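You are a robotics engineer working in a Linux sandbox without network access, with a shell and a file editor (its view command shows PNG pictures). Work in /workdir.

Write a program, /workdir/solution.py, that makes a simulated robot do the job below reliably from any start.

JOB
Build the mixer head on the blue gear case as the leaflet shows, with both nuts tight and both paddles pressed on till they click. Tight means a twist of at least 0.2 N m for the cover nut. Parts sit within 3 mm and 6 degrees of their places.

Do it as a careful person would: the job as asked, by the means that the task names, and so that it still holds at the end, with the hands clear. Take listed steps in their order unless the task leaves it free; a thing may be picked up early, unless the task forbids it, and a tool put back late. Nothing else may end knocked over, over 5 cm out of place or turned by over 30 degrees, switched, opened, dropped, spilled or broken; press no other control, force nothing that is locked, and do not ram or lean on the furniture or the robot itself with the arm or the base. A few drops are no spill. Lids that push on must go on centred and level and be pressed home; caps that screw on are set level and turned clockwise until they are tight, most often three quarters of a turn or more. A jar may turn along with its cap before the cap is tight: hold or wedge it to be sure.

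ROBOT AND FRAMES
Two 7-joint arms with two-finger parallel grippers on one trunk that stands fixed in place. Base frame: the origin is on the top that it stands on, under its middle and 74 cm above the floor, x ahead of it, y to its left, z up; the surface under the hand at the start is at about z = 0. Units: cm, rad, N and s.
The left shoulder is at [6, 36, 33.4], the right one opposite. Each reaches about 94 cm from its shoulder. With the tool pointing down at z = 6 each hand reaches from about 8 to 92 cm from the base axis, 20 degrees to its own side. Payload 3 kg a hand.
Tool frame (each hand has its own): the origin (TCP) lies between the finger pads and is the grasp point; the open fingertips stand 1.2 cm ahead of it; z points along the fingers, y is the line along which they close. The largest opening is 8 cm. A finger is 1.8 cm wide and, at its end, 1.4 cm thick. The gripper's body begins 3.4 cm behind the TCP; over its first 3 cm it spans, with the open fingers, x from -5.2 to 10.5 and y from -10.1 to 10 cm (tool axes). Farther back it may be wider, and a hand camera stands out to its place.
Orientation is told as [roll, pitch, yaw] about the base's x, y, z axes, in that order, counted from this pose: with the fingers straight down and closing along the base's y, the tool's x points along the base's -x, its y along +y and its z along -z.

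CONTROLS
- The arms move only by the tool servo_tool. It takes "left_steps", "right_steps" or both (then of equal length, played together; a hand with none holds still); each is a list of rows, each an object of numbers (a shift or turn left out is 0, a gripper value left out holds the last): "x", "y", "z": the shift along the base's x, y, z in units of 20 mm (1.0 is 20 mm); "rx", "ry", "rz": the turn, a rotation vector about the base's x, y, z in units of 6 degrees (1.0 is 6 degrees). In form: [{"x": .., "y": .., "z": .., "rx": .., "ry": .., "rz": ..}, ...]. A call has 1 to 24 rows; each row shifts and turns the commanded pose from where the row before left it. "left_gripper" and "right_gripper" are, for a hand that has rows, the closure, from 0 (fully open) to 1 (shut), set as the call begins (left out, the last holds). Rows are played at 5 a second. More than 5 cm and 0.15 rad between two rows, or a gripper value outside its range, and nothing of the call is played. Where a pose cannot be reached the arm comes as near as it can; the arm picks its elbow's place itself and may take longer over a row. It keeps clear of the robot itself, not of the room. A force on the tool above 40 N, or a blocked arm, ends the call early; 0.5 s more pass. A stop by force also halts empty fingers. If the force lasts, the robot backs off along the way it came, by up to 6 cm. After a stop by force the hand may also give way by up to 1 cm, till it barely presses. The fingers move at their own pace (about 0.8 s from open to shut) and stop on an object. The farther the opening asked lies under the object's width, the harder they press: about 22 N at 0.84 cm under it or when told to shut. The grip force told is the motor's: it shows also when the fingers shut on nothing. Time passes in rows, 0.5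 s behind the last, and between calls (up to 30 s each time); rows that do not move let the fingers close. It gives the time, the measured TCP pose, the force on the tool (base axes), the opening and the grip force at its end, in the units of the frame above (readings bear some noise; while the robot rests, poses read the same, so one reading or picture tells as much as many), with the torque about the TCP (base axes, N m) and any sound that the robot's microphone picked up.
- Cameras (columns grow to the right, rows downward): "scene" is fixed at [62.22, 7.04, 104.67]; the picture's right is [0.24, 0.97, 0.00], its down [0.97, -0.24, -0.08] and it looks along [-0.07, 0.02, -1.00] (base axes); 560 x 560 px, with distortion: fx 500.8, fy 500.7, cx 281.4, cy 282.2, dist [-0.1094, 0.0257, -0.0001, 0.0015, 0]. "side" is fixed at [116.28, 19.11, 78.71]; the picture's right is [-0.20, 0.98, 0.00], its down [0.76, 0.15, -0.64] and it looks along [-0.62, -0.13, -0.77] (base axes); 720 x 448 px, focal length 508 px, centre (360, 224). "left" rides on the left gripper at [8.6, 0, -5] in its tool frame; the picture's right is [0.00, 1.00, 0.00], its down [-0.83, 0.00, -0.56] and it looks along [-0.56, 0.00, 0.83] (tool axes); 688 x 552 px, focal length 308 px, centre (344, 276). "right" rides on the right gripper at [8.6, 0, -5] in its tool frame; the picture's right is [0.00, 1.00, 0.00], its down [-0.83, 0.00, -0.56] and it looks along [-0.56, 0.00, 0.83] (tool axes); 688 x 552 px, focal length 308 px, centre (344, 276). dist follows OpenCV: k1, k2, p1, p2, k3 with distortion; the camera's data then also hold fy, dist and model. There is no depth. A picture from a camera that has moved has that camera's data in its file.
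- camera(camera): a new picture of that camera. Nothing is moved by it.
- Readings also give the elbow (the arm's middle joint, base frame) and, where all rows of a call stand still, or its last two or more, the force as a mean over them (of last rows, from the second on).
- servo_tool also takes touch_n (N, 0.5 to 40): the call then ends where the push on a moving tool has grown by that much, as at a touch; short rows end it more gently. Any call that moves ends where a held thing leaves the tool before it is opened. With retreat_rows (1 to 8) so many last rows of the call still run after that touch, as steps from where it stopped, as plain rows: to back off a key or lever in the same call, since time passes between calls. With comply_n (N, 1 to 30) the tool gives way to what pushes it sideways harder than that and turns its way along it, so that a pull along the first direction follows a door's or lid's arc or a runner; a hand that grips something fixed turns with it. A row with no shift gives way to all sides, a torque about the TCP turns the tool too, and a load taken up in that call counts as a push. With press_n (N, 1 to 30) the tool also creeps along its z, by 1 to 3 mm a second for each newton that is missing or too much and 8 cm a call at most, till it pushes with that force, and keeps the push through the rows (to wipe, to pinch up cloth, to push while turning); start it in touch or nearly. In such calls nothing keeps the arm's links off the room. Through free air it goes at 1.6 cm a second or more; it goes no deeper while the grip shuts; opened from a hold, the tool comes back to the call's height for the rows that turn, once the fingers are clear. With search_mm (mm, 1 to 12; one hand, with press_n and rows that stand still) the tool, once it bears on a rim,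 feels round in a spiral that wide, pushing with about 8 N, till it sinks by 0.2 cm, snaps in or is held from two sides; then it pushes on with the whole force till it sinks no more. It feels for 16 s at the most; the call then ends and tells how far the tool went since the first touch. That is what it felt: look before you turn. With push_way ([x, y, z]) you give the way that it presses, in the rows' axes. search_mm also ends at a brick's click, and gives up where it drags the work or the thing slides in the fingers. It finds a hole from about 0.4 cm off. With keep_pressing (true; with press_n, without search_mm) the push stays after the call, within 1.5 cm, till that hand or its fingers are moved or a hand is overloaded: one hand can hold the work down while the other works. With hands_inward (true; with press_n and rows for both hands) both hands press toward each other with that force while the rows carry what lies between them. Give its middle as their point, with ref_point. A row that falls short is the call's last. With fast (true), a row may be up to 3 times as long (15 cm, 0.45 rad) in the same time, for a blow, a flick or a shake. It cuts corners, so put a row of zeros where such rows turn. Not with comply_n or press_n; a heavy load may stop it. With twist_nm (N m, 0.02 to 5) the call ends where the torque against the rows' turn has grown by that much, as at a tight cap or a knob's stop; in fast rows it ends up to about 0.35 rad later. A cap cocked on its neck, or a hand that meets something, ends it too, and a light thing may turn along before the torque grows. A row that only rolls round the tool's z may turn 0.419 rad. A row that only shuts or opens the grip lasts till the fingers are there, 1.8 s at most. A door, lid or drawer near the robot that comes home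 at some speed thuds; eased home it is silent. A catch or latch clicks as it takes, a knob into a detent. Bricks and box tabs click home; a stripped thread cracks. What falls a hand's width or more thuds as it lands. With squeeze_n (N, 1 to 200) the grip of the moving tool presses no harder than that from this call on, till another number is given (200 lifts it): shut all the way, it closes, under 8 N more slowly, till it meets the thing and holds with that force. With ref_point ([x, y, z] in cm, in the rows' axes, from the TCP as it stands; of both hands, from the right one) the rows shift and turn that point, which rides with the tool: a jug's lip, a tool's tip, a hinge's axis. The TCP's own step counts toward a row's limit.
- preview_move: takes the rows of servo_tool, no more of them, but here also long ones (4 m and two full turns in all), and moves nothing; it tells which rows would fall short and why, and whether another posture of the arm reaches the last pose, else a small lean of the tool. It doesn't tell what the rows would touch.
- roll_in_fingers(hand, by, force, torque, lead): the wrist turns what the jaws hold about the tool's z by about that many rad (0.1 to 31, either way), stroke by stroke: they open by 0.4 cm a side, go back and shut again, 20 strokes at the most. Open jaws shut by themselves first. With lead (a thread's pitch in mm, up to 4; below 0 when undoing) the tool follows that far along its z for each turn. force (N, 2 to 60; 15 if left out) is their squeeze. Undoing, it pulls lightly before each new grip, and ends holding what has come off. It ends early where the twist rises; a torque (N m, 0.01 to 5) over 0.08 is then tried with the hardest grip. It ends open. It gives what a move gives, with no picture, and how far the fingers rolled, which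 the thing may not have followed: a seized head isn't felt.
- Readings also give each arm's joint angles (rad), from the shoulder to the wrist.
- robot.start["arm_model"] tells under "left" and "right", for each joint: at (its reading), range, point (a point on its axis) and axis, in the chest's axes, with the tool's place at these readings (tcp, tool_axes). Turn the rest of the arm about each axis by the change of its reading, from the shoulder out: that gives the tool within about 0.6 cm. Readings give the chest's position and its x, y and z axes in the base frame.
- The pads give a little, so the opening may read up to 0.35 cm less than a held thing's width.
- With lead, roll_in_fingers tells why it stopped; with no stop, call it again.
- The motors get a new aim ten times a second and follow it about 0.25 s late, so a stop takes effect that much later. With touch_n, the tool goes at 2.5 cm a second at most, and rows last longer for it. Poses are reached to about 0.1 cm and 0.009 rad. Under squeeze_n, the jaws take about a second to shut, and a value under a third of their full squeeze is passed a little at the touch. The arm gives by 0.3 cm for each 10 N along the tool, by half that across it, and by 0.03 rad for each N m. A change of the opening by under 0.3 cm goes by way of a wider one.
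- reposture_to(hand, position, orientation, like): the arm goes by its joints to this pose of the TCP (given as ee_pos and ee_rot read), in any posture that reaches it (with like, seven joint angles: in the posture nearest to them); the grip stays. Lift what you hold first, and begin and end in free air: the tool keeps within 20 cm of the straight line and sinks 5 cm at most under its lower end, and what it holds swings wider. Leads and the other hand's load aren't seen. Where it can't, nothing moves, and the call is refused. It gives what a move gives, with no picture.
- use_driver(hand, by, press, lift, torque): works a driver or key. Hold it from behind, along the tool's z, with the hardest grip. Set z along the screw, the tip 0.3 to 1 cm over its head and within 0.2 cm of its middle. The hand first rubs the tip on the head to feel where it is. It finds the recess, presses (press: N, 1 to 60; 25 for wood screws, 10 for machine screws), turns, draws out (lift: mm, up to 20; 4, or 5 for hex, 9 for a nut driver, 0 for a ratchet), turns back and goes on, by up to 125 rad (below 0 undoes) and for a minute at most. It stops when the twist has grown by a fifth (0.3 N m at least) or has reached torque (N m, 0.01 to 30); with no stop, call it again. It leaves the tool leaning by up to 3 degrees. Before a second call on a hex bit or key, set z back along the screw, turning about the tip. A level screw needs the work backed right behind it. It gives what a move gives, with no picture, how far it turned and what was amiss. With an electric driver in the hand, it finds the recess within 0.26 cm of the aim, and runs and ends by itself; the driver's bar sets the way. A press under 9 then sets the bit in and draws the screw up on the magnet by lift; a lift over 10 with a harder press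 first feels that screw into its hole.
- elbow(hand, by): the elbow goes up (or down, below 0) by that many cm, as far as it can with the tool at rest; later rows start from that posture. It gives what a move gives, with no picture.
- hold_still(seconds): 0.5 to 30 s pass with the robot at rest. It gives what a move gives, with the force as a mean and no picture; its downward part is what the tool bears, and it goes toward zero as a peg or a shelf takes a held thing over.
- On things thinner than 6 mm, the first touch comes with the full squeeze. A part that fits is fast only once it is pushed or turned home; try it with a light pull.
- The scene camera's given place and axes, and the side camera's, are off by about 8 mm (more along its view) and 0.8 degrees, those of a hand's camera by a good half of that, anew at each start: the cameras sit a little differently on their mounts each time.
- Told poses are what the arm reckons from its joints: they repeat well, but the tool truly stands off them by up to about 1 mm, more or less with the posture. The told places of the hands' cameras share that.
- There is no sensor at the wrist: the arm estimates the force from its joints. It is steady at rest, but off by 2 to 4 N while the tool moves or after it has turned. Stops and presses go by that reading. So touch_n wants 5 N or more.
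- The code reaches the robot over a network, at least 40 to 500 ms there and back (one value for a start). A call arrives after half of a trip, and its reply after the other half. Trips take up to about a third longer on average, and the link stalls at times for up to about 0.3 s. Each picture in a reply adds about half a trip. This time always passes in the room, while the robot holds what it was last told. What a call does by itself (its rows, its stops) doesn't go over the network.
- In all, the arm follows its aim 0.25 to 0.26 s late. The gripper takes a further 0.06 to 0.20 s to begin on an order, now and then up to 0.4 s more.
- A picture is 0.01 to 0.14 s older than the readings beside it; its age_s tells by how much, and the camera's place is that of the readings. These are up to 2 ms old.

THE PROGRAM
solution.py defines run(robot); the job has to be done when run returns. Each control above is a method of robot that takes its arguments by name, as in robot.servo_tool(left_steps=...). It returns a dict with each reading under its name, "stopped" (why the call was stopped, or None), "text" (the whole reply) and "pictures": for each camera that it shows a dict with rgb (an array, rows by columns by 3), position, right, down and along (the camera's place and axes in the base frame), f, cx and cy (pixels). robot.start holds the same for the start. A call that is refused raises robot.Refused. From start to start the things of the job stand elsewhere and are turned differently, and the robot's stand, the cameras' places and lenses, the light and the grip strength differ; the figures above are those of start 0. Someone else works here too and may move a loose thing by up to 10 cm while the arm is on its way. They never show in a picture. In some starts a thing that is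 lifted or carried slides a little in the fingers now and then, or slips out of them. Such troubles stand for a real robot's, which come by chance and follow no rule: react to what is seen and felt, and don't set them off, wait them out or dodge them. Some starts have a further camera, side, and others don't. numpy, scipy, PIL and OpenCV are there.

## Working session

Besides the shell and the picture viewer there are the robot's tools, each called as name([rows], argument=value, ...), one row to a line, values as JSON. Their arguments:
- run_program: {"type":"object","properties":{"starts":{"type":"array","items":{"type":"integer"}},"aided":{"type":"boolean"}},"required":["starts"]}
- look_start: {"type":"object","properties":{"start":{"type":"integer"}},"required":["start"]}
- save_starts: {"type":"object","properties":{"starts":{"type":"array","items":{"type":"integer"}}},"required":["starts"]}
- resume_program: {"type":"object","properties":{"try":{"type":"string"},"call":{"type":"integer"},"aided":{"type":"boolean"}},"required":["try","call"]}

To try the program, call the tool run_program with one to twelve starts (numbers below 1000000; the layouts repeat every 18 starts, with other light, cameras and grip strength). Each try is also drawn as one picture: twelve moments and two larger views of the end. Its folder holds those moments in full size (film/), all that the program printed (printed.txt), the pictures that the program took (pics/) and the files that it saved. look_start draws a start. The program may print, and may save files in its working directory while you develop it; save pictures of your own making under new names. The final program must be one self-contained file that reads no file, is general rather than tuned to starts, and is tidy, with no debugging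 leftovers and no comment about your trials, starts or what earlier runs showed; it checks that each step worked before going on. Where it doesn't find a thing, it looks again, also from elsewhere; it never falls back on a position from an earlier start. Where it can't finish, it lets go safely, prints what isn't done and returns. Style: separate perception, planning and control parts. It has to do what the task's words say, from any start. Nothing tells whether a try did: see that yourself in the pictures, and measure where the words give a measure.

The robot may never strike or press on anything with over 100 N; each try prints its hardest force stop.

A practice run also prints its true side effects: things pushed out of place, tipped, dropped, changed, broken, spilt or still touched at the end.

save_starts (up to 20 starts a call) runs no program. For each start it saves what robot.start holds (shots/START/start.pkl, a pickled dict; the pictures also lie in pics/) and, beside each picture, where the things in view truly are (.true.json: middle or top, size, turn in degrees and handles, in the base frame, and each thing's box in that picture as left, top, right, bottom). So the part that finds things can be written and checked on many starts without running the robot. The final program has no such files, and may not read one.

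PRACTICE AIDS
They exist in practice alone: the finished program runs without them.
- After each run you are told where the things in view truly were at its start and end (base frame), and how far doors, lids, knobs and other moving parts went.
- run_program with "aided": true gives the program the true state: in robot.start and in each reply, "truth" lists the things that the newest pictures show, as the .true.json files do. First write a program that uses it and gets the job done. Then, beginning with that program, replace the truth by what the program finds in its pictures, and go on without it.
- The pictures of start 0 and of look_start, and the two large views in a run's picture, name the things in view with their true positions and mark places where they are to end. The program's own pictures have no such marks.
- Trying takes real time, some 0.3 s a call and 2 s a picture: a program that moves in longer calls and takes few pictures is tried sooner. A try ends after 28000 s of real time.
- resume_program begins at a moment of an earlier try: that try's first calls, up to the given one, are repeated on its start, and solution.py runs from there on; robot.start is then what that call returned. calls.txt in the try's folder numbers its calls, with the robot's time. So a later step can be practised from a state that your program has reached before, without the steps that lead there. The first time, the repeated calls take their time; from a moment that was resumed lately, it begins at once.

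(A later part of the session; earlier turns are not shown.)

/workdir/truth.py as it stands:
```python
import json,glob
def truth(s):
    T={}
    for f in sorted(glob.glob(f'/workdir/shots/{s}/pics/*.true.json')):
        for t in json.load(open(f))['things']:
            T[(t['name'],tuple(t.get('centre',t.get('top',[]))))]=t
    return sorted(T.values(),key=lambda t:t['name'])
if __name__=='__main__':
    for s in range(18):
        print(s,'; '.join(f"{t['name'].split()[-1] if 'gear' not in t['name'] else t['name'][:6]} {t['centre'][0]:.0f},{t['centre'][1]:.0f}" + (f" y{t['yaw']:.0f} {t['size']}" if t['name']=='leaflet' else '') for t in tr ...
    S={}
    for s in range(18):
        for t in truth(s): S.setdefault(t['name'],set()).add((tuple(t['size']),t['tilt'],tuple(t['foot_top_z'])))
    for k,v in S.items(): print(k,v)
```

```bash
cd /workdir; python3 -c "
from truth import *
for s in range(18):
    for t in truth(s):
        if 'paddle' in t['name']: print(s,t['name'],t['centre'],t['yaw'],t['tilt'],t['foot_top_z'],{k:v for k,v in t.items() if k not in ('name','centre','yaw','tilt','foot_top_z','size','box')})
"
python3 -c "
import pickle,numpy as np,cv2
ims=[]
for s in range(18):
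    d=pickle.load(open(f'shots/{s}/start.pkl','rb'))
    im=d['pictures']['side']['rgb'][:,:,::-1].copy()
    print(s,d['pictures']['side']['position'],d['pictures']['side']['f'],im.shape)
    im=cv2.resize(im,(720,448))
    cv2.putText(im,str(s),(10,30),0,1,(0,0,255),2)
    ims.append(im)
cv2.imwrite('v/sides.png',np.vstack([np.hstack([ims[3],ims[4]]),np.hstack([ims[8],ims[10]]),np.hstack([ims[14],ims[6]])]))
"
```

```text
0 mixing paddle [24.5, 13.8, 3.6] -143.0 0 [0.0, 7.2] {}
0 mixing paddle [25.6, -2.3, 3.6] -2.0 0 [0.0, 7.2] {}
1 mixing paddle [22.0, 13.0, 3.6] 31.0 0 [0.0, 7.2] {}
1 mixing paddle [37.9, 7.5, 3.6] -133.0 0 [0.0, 7.2] {}
2 mixing paddle [53.4, -9.7, 3.6] -154.0 0 [0.0, 7.2] {}
2 mixing paddle [47.9, -16.8, 3.6] 113.0 0 [0.0, 7.2] {}
2 paddle holder [76.0, 0.0, 1.2] 0.0 0 [0.0, 2.4] {}
3 mixing paddle [51.0, -49.7, 3.6] 105.0 0 [0.0, 7.2] {}
3 mixing paddle [56.7, -27.7, 1.1] -30.0 91 [0.0, 2.3] {}
3 paddle holder [48.7, -40.0, 1.2] -35.0 0 [0.0, 2.4] {}
4 mixing paddle [16.3, 11.1, 3.6] -95.0 0 [0.0, 7.2] {}
4 mixing paddle [21.2, 5.3, 4.8] -160.0 0 [1.2, 8.4] {}
5 mixing paddle [86.0, 5.1, 3.6] -84.0 0 [0.0, 7.2] {}
5 mixing paddle [57.1, -11.0, 3.6] -132.0 0 [0.0, 7.2] {}
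5 paddle holder [81.0, 0.0, 1.2] 0.0 0 [0.0, 2.4] {}
6 mixing paddle [7.8, -17.4, 3.6] 91.0 0 [0.0, 7.2] {}
6 mixing paddle [28.1, 6.0, 3.6] 106.0 0 [0.0, 7.2] {}
7 mixing paddle [55.0, -15.9, 3.6] -116.0 0 [0.0, 7.2] {}
7 mixing paddle [77.9, -15.5, 3.6] -29.0 0 [0.0, 7.2] {}
8 mixing paddle [76.6, 9.4, 3.6] 58.0 0 [0.0, 7.2] {}
8 mixing paddle [65.8, -4.1, 0.9] -125.0 99 [-0.8, 2.6] {}
8 paddle holder [76.2, -8.0, 1.2] -14.0 0 [0.0, 2.4] {}
9 mixing paddle [86.4, 22.1, 3.6] 29.0 0 [0.0, 7.2] {}
9 mixing paddle [65.1, -6.7, 3.6] -179.0 0 [0.0, 7.2] {}
9 paddle holder [84.3, 13.0, 1.2] -35.0 0 [0.0, 2.4] {}
10 mixing paddle [83.9, -12.4, 3.6] 137.0 0 [0.0, 7.2] {}
10 mixing paddle [47.8, -10.4, 0.9] 169.0 99 [-0.8, 2.6] {}
11 mixing paddle [67.8, -13.1, 3.6] 41.0 0 [0.0, 7.2] {}
11 mixing paddle [82.3, 11.4, 3.6] -120.0 0 [0.0, 7.2] {}
12 mixing paddle [90.2, 9.8, 3.6] 43.0 0 [0.0, 7.2] {}
12 mixing paddle [75.2, -7.8, 3.6] 25.0 0 [0.0, 7.2] {}
13 mixing paddle [53.9, -11.7, 3.6] 169.0 0 [0.0, 7.2] {}
13 mixing paddle [82.7, 8.2, 3.6] -20.0 0 [0.0, 7.2] {}
14 mixing paddle [68.3, -14.1, 0.9] 178.0 99 [-0.8, 2.6] {}
14 mixing paddle [83.3, -3.7, 3.6] -164.0 0 [0.0, 7.2] {}
14 paddle holder [75.1, -0.8, 1.2] 5.0 0 [0.0, 2.4] {}
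15 mixing paddle [63.7, -10.0, 3.6] -119.0 0 [0.0, 7.2] {}
15 mixing paddle [73.8, 12.9, 3.6] -75.0 0 [0.0, 7.2] {}
15 paddle holder [76.0, 0.0, 1.2] 0.0 0 [0.0, 2.4] {}
16 mixing paddle [84.9, 8.5, 3.6] -155.0 0 [0.0, 7.2] {}
16 mixing paddle [72.9, 16.2, 3.6] -27.0 0 [0.0, 7.2] {}
17 mixing paddle [23.7, 13.1, 3.6] 162.0 0 [0.0, 7.2] {}
17 mixing paddle [39.3, 8.0, 3.6] 165.0 0 [0.0, 7.2] {}
0 [116.28  19.11  78.71] 508.5 (448, 720, 3)
1 [151.36  67.59 135.19] 615.4 (448, 720, 3)
2 [ 91.68 -43.33  87.27] 493.2 (448, 720, 3)
3 [-42.25  -0.95  69.11] 548.8 (448, 720, 3)
4 [124.2   49.51  63.74] 503.3 (448, 720, 3)
5 [139.7  -51.85  91.44] 615.4 (448, 720, 3)
6 [123.31  44.71  66.95] 541.6 (448, 720, 3)
7 [118.9  -39.26  68.34] 597.8 (448, 720, 3)
8 [100.98 -20.34  88.41] 440.8 (448, 720, 3)
9 [-29.52 -20.01  71.68] 535.0 (448, 720, 3)
10 [-44.54 -24.65 107.61] 615.4 (448, 720, 3)
11 [140.02 -56.18  83.97] 615.4 (448, 720, 3)
12 [116.92 -44.81  72.73] 513.6 (448, 720, 3)
13 [-22.05 -21.53  85.66] 602.3 (448, 720, 3)
14 [-5.03  7.2  91.95] 444.7 (448, 720, 3)
15 [121.02 -23.41  67.95] 509.7 (448, 720, 3)
16 [107.15 -64.19  74.58] 482.8 (448, 720, 3)
17 [140.97  61.91  89.58] 615.4 (448, 720, 3)
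```

View /workdir/v/sides.png

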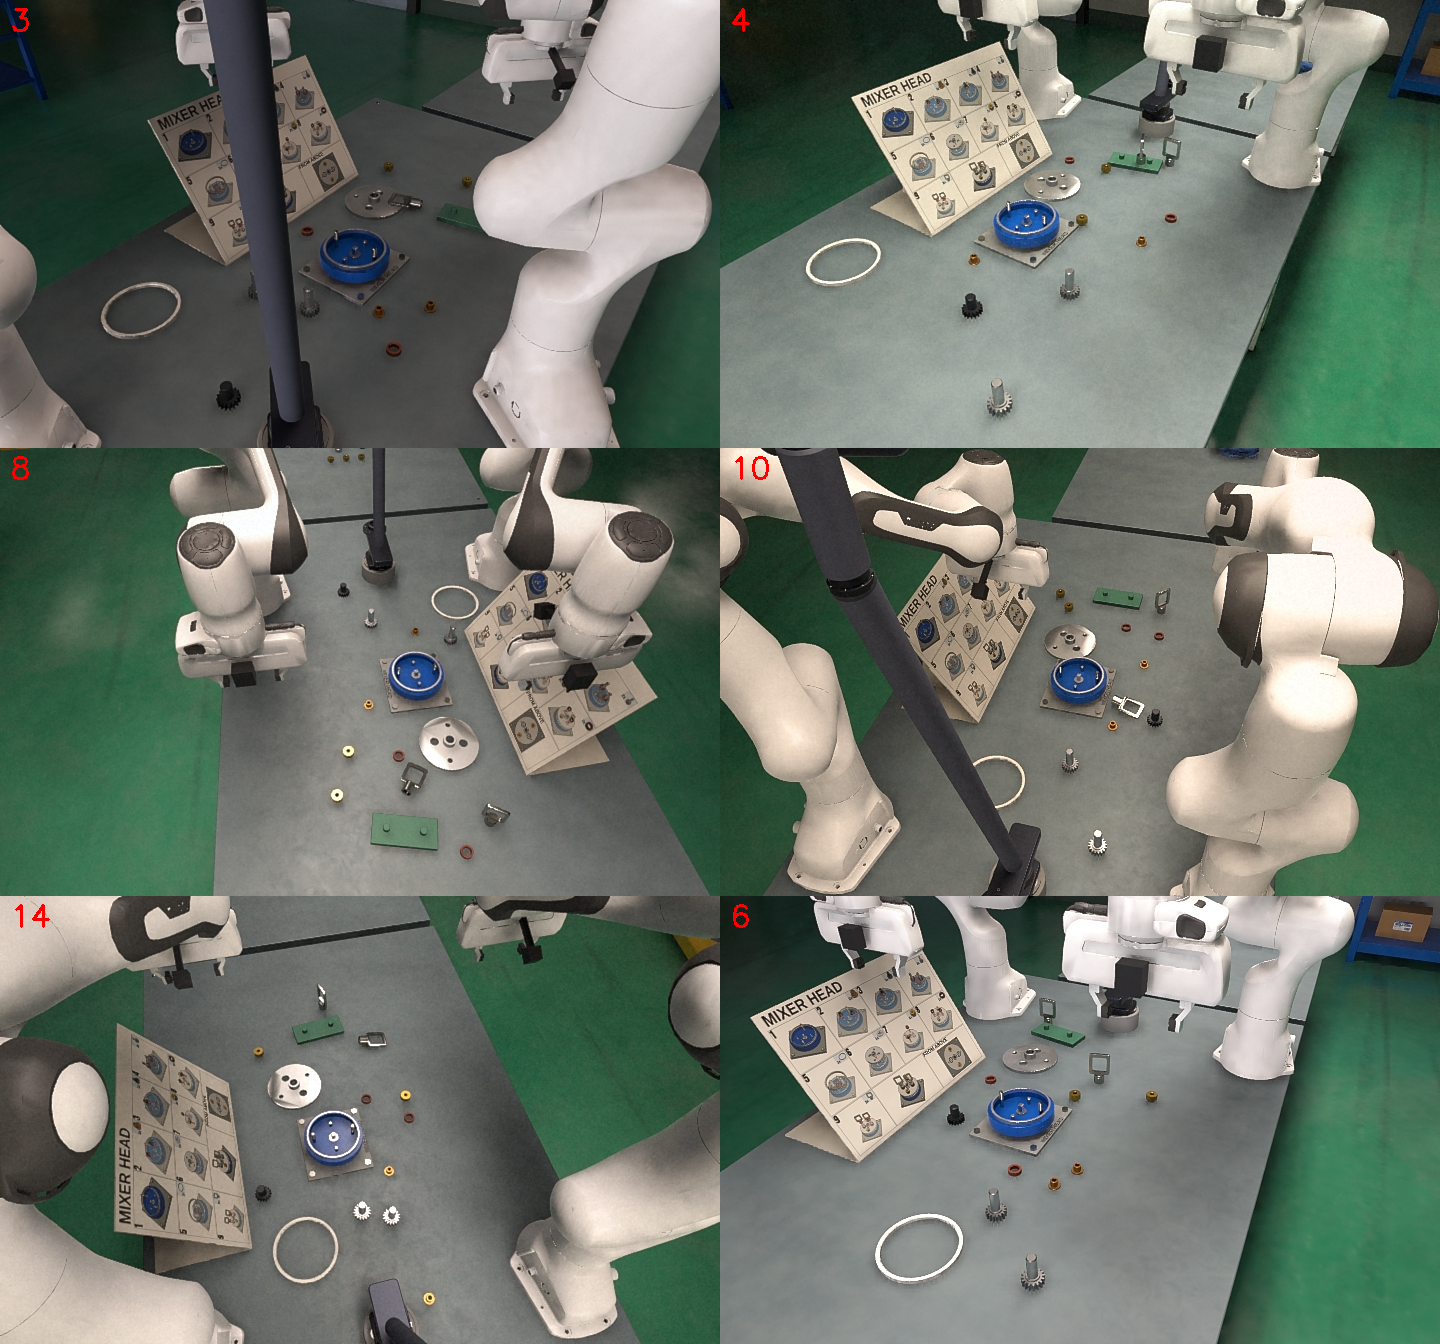

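```bash
mkdir -p /workdir/dev; cd /workdir/dev; cat > base0.py <<'E'
import numpy as np, cv2, pickle, time
from scipy.spatial.transform import Rotation as Rot
R0=np.diag([-1.,1,-1])
def rot(v): return Rot.from_rotvec(np.asarray(v,float)).as_matrix()
def rz(a): return rot([0,0,a])
def down(yaw,lean=0): return rz(yaw)@rot([0,lean,0])@R0
CAMP=np.array([8.6,0,-5.]); CAMA=np.array([-.5606,0,.8281])
class Rb:
    def __init__(s,robot):
        s.r=robot; s.last=robot.start; s.log=[]
    def call(s,name,**k):
        o=getattr(s.r,name)(**k)
        if 'left_ee_pos' in o: s.last=o
        return o
    def pose(s,h):
        return np.array(s.last[h+'_ee_pos']),Rot.from_euler('xyz',s.last[h+'_ee_rot']).as_matrix()@R0
    def move(s,h,p,R=None,grip=None,step=4.,turn=.14,hold=0,**k):
        p0,Rc=s.pose(h)
        if R is None: R=Rc
        d=np.asarray(p,float)-p0; w=Rot.from_matrix(R@Rc.T).as_rotvec()
        n=max(1,int(np.ceil(max(np.linalg.norm(d)/step,np.linalg.norm(w)/turn))))
        row=dict(zip(('x','y','z','rx','ry','rz'),map(float,np.r_[d/n/2,np.degrees(w)/n/6])))
        rows=[row]*n+[{}]*hold
        if grip is not None: k[h+'_gripper']=grip
        while rows:
            o=s.call('servo_tool',**{h+'_steps':rows[:24]},**k); rows=rows[24:]
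            if o['stopped']: print('STOP',o['stopped']); break
        return o
    def look(s,h,target,dist,yaw,lean=0):
        R=down(yaw,lean); p=np.asarray(target,float)-dist*(R@CAMA)-R@CAMP
        s.move(h,p,R); return s.pic(h)
    def pic(s,c):
        o=s.r.camera(camera=c)
        return o
E
cat > e1.py <<'E'
def run(robot):
    b=Rb(robot)
    o=b.move('right',[45,-45,45]); print(o['text']); print({k:v for k,v in o.items() if k not in('text','pictures')}, list(o['pictures']))
    b.move('left',[60,10,35],down(-np.pi/2))
    c=np.array([63.6,-31.6,13.3]); up=np.array([0,-.59,.81])
    o=b.look('left',c,34,-np.pi/2,-.35)
    print(o['text']); print({k:v for k,v in o.items() if k not in('text','pictures')}, {k:v for k,v in o['pictures']['left'].items() if k!='rgb'})
    for v,us in ((9,(15,5,-5,-15)),(-1,(-15,-5,5,15)),(-10,(15,2,-13))):
        for u in us:
            b.look('left',c+up*(v+2)+np.array([u,0,0]),16,-np.pi/2,-.35 if v>-5 else -.2)
    b.move('left',[60,10,25],down(0))
    for yaw in (0,-1.2,1.2):
        b.look('left',[58,-2,3],17,yaw,0)
    b.move('left',[60,10,25],down(0))
    b.look('left',[59,-2,3],16,0,.5)
    b.move('left',[60,10,25],down(0))
    b.look('left',[60,17,1],17,0,0)
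    b.look('left',[79,21,3],16,0,0)
    b.look('left',[80,3,0],17,0,0)
    b.move('left',[60,10,25],down(0))
    b.look('left',[40,-3,0],17,-1,0)
    b.move('left',[40,10,25],down(0))
    b.look('left',[24.5,13.8,4],17,-1.57,0)
    b.move('left',[40,10,25],down(0))
    print(robot.preview_move(left_steps=[{'x':40}])['text'])
    print(robot.preview_move(left_steps=[{'x':4}]))
E
cat base0.py e1.py > ../solution.py
```

```text
(no output)
```

run_program(starts=[0], aided=true)

```text
start 0: the program ran to its end; ended at 63 s after 52 calls; force stops 0; side effects: none; picture: runs/002_start0/film.png
truly, at the start (base frame, cm): sun gear middle [56.6, 16.8, 1.8], turned 18.0 degrees; bronze bush middle [63.0, 18.4, 0.8], turned -138.0 degrees; planet gear middle [77.1, 25.8, 2.8], turned -145.0 degrees; shaft seal middle [36.0, 8.5, 0.5], turned -81.0 degrees; bronze bush middle [67.7, 17.6, 0.8], turned 46.0 degrees; planet gear middle [81.1, 17.3, 2.8], turned 110.0 degrees; shaft seal middle [54.0, -17.9, 0.5], turned -88.0 degrees; sealing ring middle [80.6, 3.0, 0.4], turned -19.0 degrees; gear cover middle [39.8, -3.3, 1.1], turned 180.0 degrees; cover nut middle [54.1, 7.6, 0.9], turned -131.0 degrees; mixing paddle middle [24.5, 13.8, 3.6], turned -143.0 degrees; cover nut middle [31.4, -17.6, 0.9], turned 167.0 degrees; mixing paddle middle [25.6, -2.3, 3.6], turned -2.0 degrees; leaflet middle [63.6, -31.6, 13.3], turned 180.0 degrees
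truly, at the end (base frame, cm): sun gear middle [56.6, 16.8, 1.8], turned 18.0 degrees; bronze bush middle [63.0, 18.4, 0.8], turned -138.0 degrees; planet gear middle [77.1, 25.8, 2.8], turned -145.0 degrees; shaft seal middle [36.0, 8.5, 0.5], turned -81.0 degrees; bronze bush middle [67.7, 17.6, 0.8], turned 46.0 degrees; planet gear middle [81.1, 17.3, 2.8], turned 110.0 degrees; shaft seal middle [54.0, -17.9, 0.5], turned -88.0 degrees; sealing ring middle [80.6, 3.0, 0.4], turned -19.0 degrees; gear cover middle [39.8, -3.3, 1.1], turned 180.0 degrees; cover nut middle [54.1, 7.6, 0.9], turned -131.0 degrees; mixing paddle middle [24.5, 13.8, 3.6], turned -143.0 degrees; cover nut middle [31.4, -17.6, 0.9], turned 167.0 degrees; mixing paddle middle [25.6, -2.3, 3.6], turned -2.0 degrees; paddle holder middle [19.6, -4.3, 1.2], turned 162.0 degrees; leaflet middle [63.6, -31.6, 13.3], turned 180.0 degrees
aw': 180.0, 'tilt': 0, 'foot_top_z': [0.0, 26.5]}]} {'position': array([63.79, -3.93, 33.34]), 'right': array([ 1.0e+00,  2.0e-04, -1.2e-03]), 'down': array([ 0.0011, -0.586 ,  0.8104]), 'along': array([-5.000e-04, -8.104e-01, -5.860e-01]), 'f': 307.7, 'cx': 344.0, 'cy': 276.0, 'age_s': 0.016}
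left hand would fall short: row 1 (row 1: the arm is stretched; short by 38.6 cm and 0.0 rad; no clear posture reaches the last pose from here)
{'stopped': None, 'text': 'every row is in reach', 'every row is in reach': '', 'truth': [{'name': 'sun gear', 'centre': [56.6, 16.8, 1.8], 'size': [3.5, 3.5, 3.6], 'yaw': 18.0, 'tilt': 0, 'foot_top_z': [0.0, 3.7]}, {'name': 'bronze bush', 'centre': [63.0, 18.4, 0.8], 'size': [2.2, 2.2, 1.5], 'yaw': -138.0, 'tilt': 0, 'foot_top_z': [0.0, 1.5]}, {'name': 'planet gear', 'centre': [77.1, 25.8, 2.8], 'size': [3.5, 3.5, 5.5], 'yaw': -145.0, 'tilt': 0, 'foot_top_z': [0.0, 5.5]}, {'name': 'shaft seal', 'centre': [36.0, 8.5, 0.5], 'size': [2.5, 2.5, 0.9], 'yaw': -81.0, 'tilt': 0, 'foot_top_z': [0.0, 0.9]}, {'name': 'bronze bush', 'centre': [67.7, 17.6, 0.8], 'size': [2.2, 2.2, 1.5], 'yaw': 46.0, 'tilt': 0, 'foot_top_z': [0.0, 1.5]}, {'name': 'planet gear', 'centre': [81.1, 17.3, 2.8], 'size': [3.5, 3.5, 5.5], 'yaw': 110.0, 'tilt': 0, 'foot_top_z': [0.0, 5.5]}, {'name': 'shaft seal', 'centre': [54.0, -17.9, 0.5], 'size': [2.5, 2.5, 0.9], 'yaw': -88.0, 'tilt': 0, 'foot_top_z': [0.0, 0.9]}, {'name': 'sealing ring', 'centre': [80.6, 3.0, 0.4], 'size': [13.2, 13.2, 0.8], 'yaw': -19.0, 'tilt': 0, 'foot_top_z': [0.0, 0.8]}, {'name': 'gear cover', 'centre': [39.8, -3.3, 1.1], 'size': [13.2, 13.2, 2.2], 'yaw': 180.0, 'tilt': 0, 'foot_top_z': [0.0, 2.2]}, {'name': 'cover nut', 'centre': [54.1, 7.6, 0.9], 'size': [2.3, 2.3, 1.8], 'yaw': -131.0, 'tilt': 0, 'foot_top_z': [0.0, 1.8]}, {'name': 'mixing paddle', 'centre': [24.5, 13.8, 3.6], 'size': [4.6, 2.3, 7.2], 'yaw': -143.0, 'tilt': 0, 'foot_top_z': [0.0, 7.2]}, {'name': 'cover nut', 'centre': [31.4, -17.6, 0.9], 'size': [2.3, 2.3, 1.8], 'yaw': 167.0, 'tilt': 0, 'foot_top_z': [0.0, 1.8]}, {'name':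 'mixing paddle', 'centre': [25.6, -2.3, 3.6], 'size': [4.6, 2.3, 7.2], 'yaw': -2.0, 'tilt': 0, 'foot_top_z': [0.0, 7.2]}, {'name': 'paddle holder', 'centre': [19.6, -4.3, 1.2], 'size': [6.0, 13.0, 2.4], 'yaw': 162.0, 'tilt': 0, 'foot_top_z': [0.0, 2.4]}, {'name': 'leaflet', 'centre': [63.6, -31.6, 13.3], 'size': [42.0, 19.3, 26.5], 'yaw': 180.0, 'tilt': 0, 'foot_top_z': [0.0, 26.5]}], 'pictures': {}}
```

```bash
cd /workdir/runs/002_start0; ls . pics film; cut -c1-700 printed.txt | head -60; head -5 calls.txt
```

```text
.:
calls.txt
film
film.png
pics
printed.txt
solution.py

film:
00_0s.png
01_5s.png
02_10s.png
03_16s.png
04_21s.png
05_27s.png
06_35s.png
07_42s.png
08_47s.png
09_53s.png
10_58s.png
11_63s.png

pics:
000_left.json
000_left.png
000_right.json
000_right.png
000_scene.json
000_scene.png
000_side.json
000_side.png
005_left.json
005_left.png
008_left.json
008_left.png
010_left.json
010_left.png
012_left.json
012_left.png
014_left.json
014_left.png
017_left.json
017_left.png
019_left.json
019_left.png
021_left.json
021_left.png
023_left.json
023_left.png
025_left.json
025_left.png
028_left.json
028_left.png
030_left.json
030_left.png
034_left.json
034_left.png
036_left.json
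036_left.png
039_left.json
039_left.png
042_left.json
042_left.png
046_left.json
046_left.png
048_left.json
048_left.png
051_left.json
051_left.png
055_left.json
055_left.png
059_left.json
059_left.png
clock: 2.2
left_ee_pos: [60.6, 21.92, 32.04]
left_ee_rot: [0.0, 0.002, 0.001]
left_contact_force: [-0.7, 0.0, -0.5]
left_moment: [0.01, -0.07, -0.05]
left_gripper_width: 8.01
left_grip_force: 0.0
left_joint angles: [0.152, 0.059, 0.103, 2.025, -0.005, 1.058, 0.258]
left_elbow: [15.81, 33.59, 64.51]
right_ee_pos: [44.9, -45.01, 44.96]
right_ee_rot: [0.002, -0.002, -0.003]
right_contact_force: [0.9, 0.2, -0.2]
right_moment: [0.12, 0.06, 0.0]
right_gripper_width: 8.01
right_grip_force: 0.1
right_joint angles: [-0.012, -0.517, -0.173, 2.272, -0.086, 1.377, -0.145]
right_elbow: [-2.6, -37.31, 64.9]
right joints allow a turn about the tool's z of: [2.443, -4.538]
chest position: [0.01, 0.0, 33.4]
chest axes: [[1.0, -0.0001, 0.0], [0.0001, 1.0, 0.0], [0.0, 0.0, 1.0]]
{'stopped': None, 'clock': 2.2, 'left_ee_pos': [60.6, 21.92, 32.04], 'left_ee_rot': [0.0, 0.002, 0.001], 'left_contact_force': [-0.7, 0.0, -0.5], 'left_moment': [0.01, -0.07, -0.05], 'left_gripper_width': 8.01, 'left_grip_force': 0.0, 'left_joint angles': [0.152, 0.059, 0.103, 2.025, -0.005, 1.058, 0.258], 'left_elbow': [15.81, 33.59, 64.51], 'right_ee_pos': [44.9, -45.01, 44.96], 'right_ee_rot': [0.002, -0.002, -0.003], 'right_contact_force': [0.9, 0.2, -0.2], 'right_moment': [0.12, 0.06, 0.0], 'right_gripper_width': 8.01, 'right_grip_force': 0.1, 'right_joint angles': [-0.012, -0.517, -0.173, 2.272, -0.086, 1.377, -0.145], 'right_elbow': [-2.6, -37.31, 64.9], "right joints allow a turn abo
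taken
{'stopped': None, 'taken': '', 'truth': [{'name': 'sun gear', 'centre': [56.6, 16.8, 1.8], 'size': [3.5, 3.5, 3.6], 'yaw': 18.0, 'tilt': 0, 'foot_top_z': [0.0, 3.7]}, {'name': 'bronze bush', 'centre': [63.0, 18.4, 0.8], 'size': [2.2, 2.2, 1.5], 'yaw': -138.0, 'tilt': 0, 'foot_top_z': [0.0, 1.5]}, {'name': 'planet gear', 'centre': [77.1, 25.8, 2.8], 'size': [3.5, 3.5, 5.5], 'yaw': -145.0, 'tilt': 0, 'foot_top_z': [0.0, 5.5]}, {'name': 'shaft seal', 'centre': [36.0, 8.5, 0.5], 'size': [2.5, 2.5, 0.9], 'yaw': -81.0, 'tilt': 0, 'foot_top_z': [0.0, 0.9]}, {'name': 'bronze bush', 'centre': [67.7, 17.6, 0.8], 'size': [2.2, 2.2, 1.5], 'yaw': 46.0, 'tilt': 0, 'foot_top_z': [0.0, 1.5]}, {'name': 'plan
left hand would fall short: row 1 (row 1: the arm is stretched; short by 38.6 cm and 0.0 rad; no clear posture reaches the last pose from here)
{'stopped': None, 'text': 'every row is in reach', 'every row is in reach': '', 'truth': [{'name': 'sun gear', 'centre': [56.6, 16.8, 1.8], 'size': [3.5, 3.5, 3.6], 'yaw': 18.0, 'tilt': 0, 'foot_top_z': [0.0, 3.7]}, {'name': 'bronze bush', 'centre': [63.0, 18.4, 0.8], 'size': [2.2, 2.2, 1.5], 'yaw': -138.0, 'tilt': 0, 'foot_top_z': [0.0, 1.5]}, {'name': 'planet gear', 'centre': [77.1, 25.8, 2.8], 'size': [3.5, 3.5, 5.5], 'yaw': -145.0, 'tilt': 0, 'foot_top_z': [0.0, 5.5]}, {'name': 'shaft seal', 'centre': [36.0, 8.5, 0.5], 'size': [2.5, 2.5, 0.9], 'yaw': -81.0, 'tilt': 0, 'foot_top_z': [0.0, 0.9]}, {'name': 'bronze bush', 'centre': [67.7, 17.6, 0.8], 'size': [2.2, 2.2, 1.5], 'yaw': 46.0, 'ti
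1 2.2 s servo_tool
2 5.2 s servo_tool
3 8.0 s servo_tool
4 8.1 s camera
5 10.4 s servo_tool
```

```bash
cd /workdir; cat > mont.py <<'E'
import sys,cv2,numpy as np
# mont.py out cols scale [rot] files...
out=sys.argv[1]; cols=int(sys.argv[2]); sc=float(sys.argv[3]); fs=sys.argv[4:]
r=False; crop=None
if fs[0]=='rot': r=True; fs=fs[1:]
if fs[0].startswith('crop='): crop=list(map(int,fs[0][5:].split(','))); fs=fs[1:]
ims=[]
for f in fs:
    im=cv2.imread(f)
    if crop: im=im[crop[1]:crop[3],crop[0]:crop[2]]
    if r: im=im[::-1,::-1]
    if ims: im=cv2.resize(im,ims[0].shape[1::-1],interpolation=cv2.INTER_CUBIC if sc>1 else cv2.INTER_AREA)
    else: im=cv2.resize(im,None,fx=sc,fy=sc,interpolation=cv2.INTER_CUBIC if sc>1 else cv2.INTER_AREA)
    im=im.copy(); cv2.putText(im,f.split('/')[-1][:-4],(4,14),0,.5,(0,0,255),1)
    ims.append(im)
while len(ims)%cols: ims.append(ims[0]*0)
cv2.imwrite(out,np.vstack([np.hstack(ims[i:i+cols]) for i in range(0,len(ims),cols)]))
E
P=runs/002_start0/pics; python3 mont.py v/a.png 1 2 rot $P/005_left.png; python3 mont.py v/b.png 3 1.6 rot crop=174,70,514,410 $P/{008,010,012,014,023,021}_left.png;  python3 mont.py v/c.png 3 1.6 rot crop=174,70,514,410 $P/{019,017,025,028,030}_left.png
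```

```text
(no output)
```

View /workdir/v/a.png

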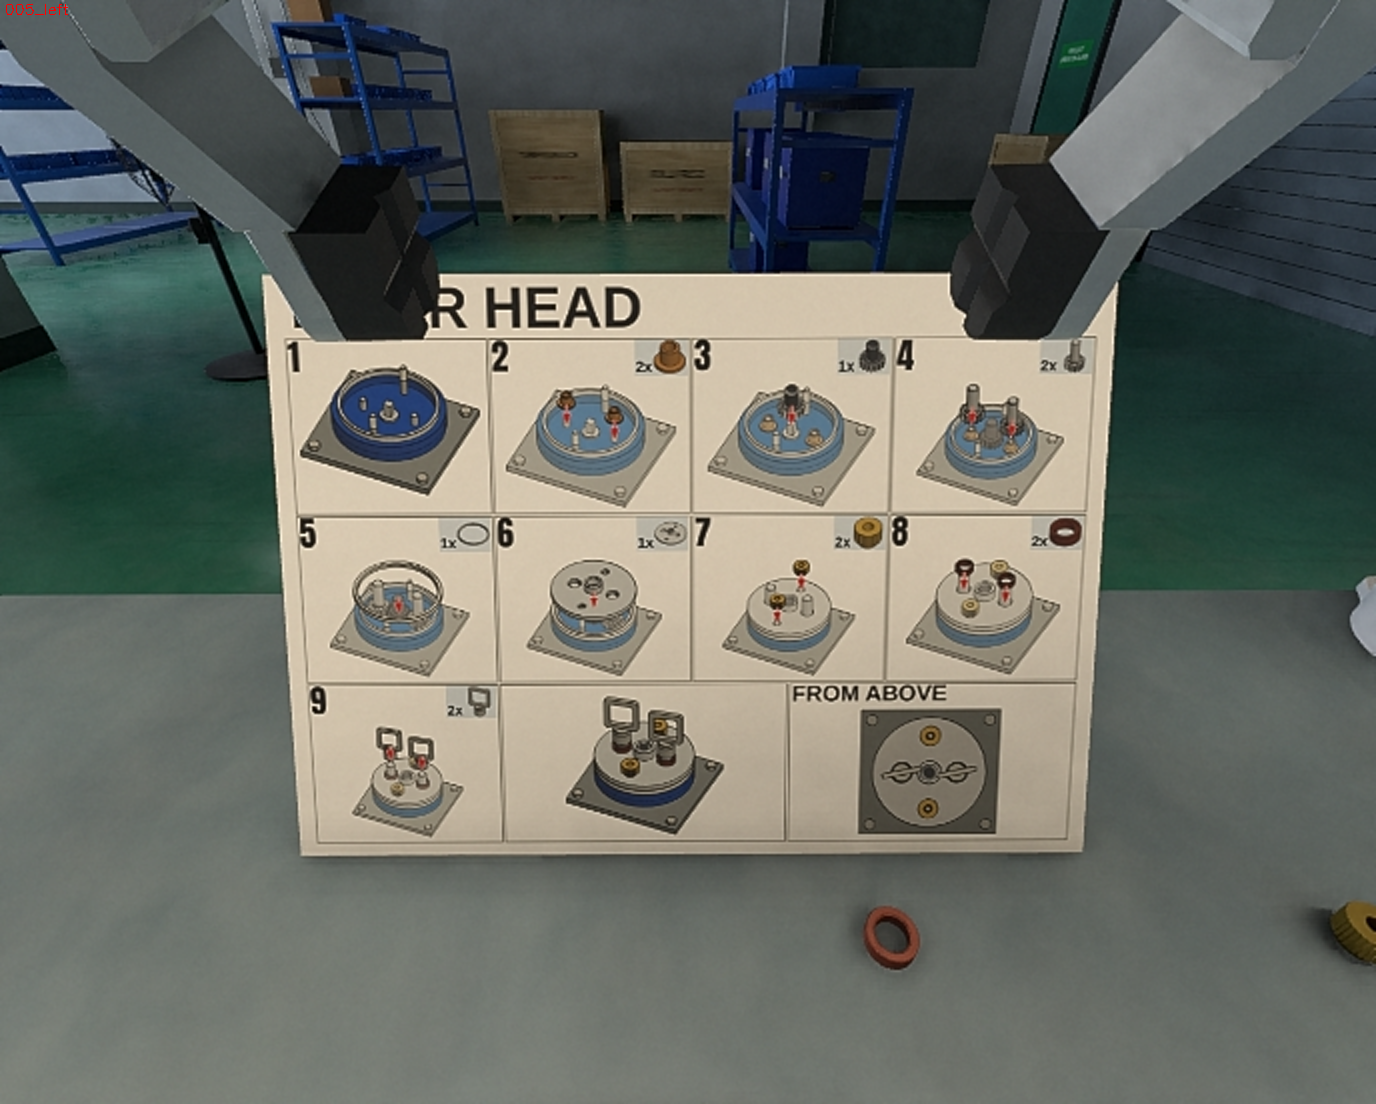

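View /workdir/v/b.png

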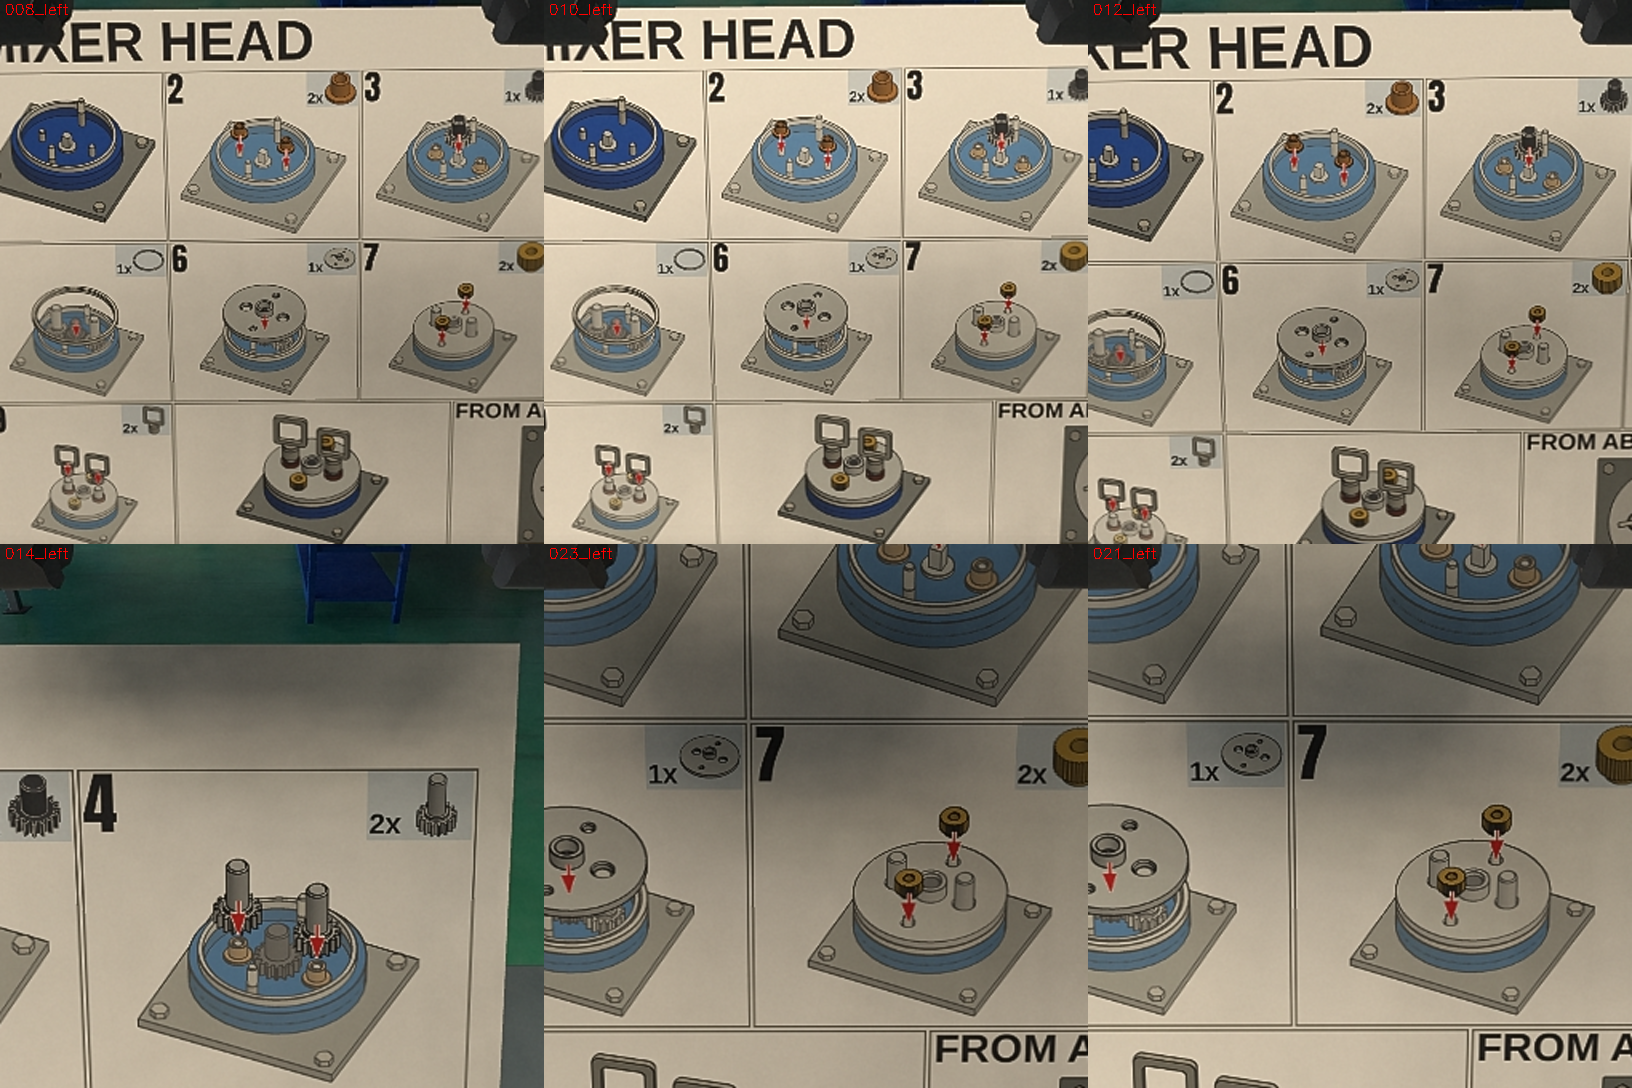

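View /workdir/v/c.png

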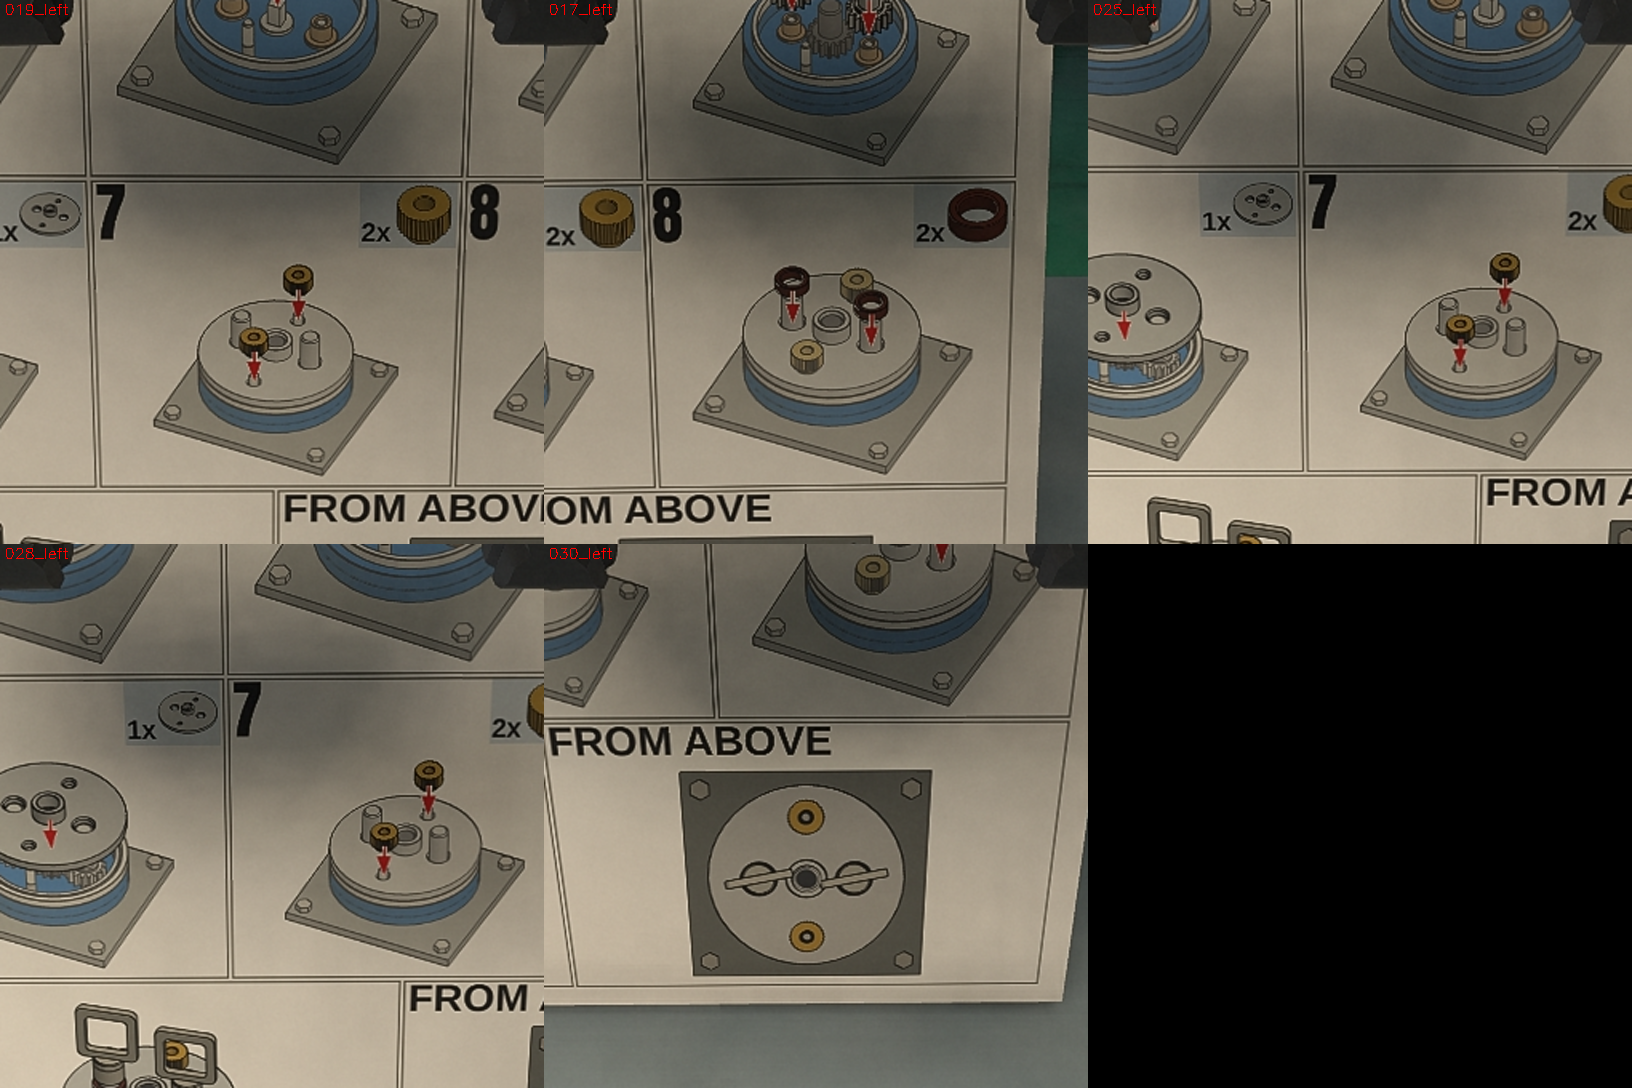

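```bash
cd /workdir; P=runs/002_start0/pics; python3 mont.py v/a.png 2 2.2 rot crop=174,110,514,410 $P/{034,036,039,042}_left.png;  python3 mont.py v/b.png 2 2.2 rot crop=174,130,514,410 $P/{046,048,051,055,059}_left.png
```

```text
(no output)
```

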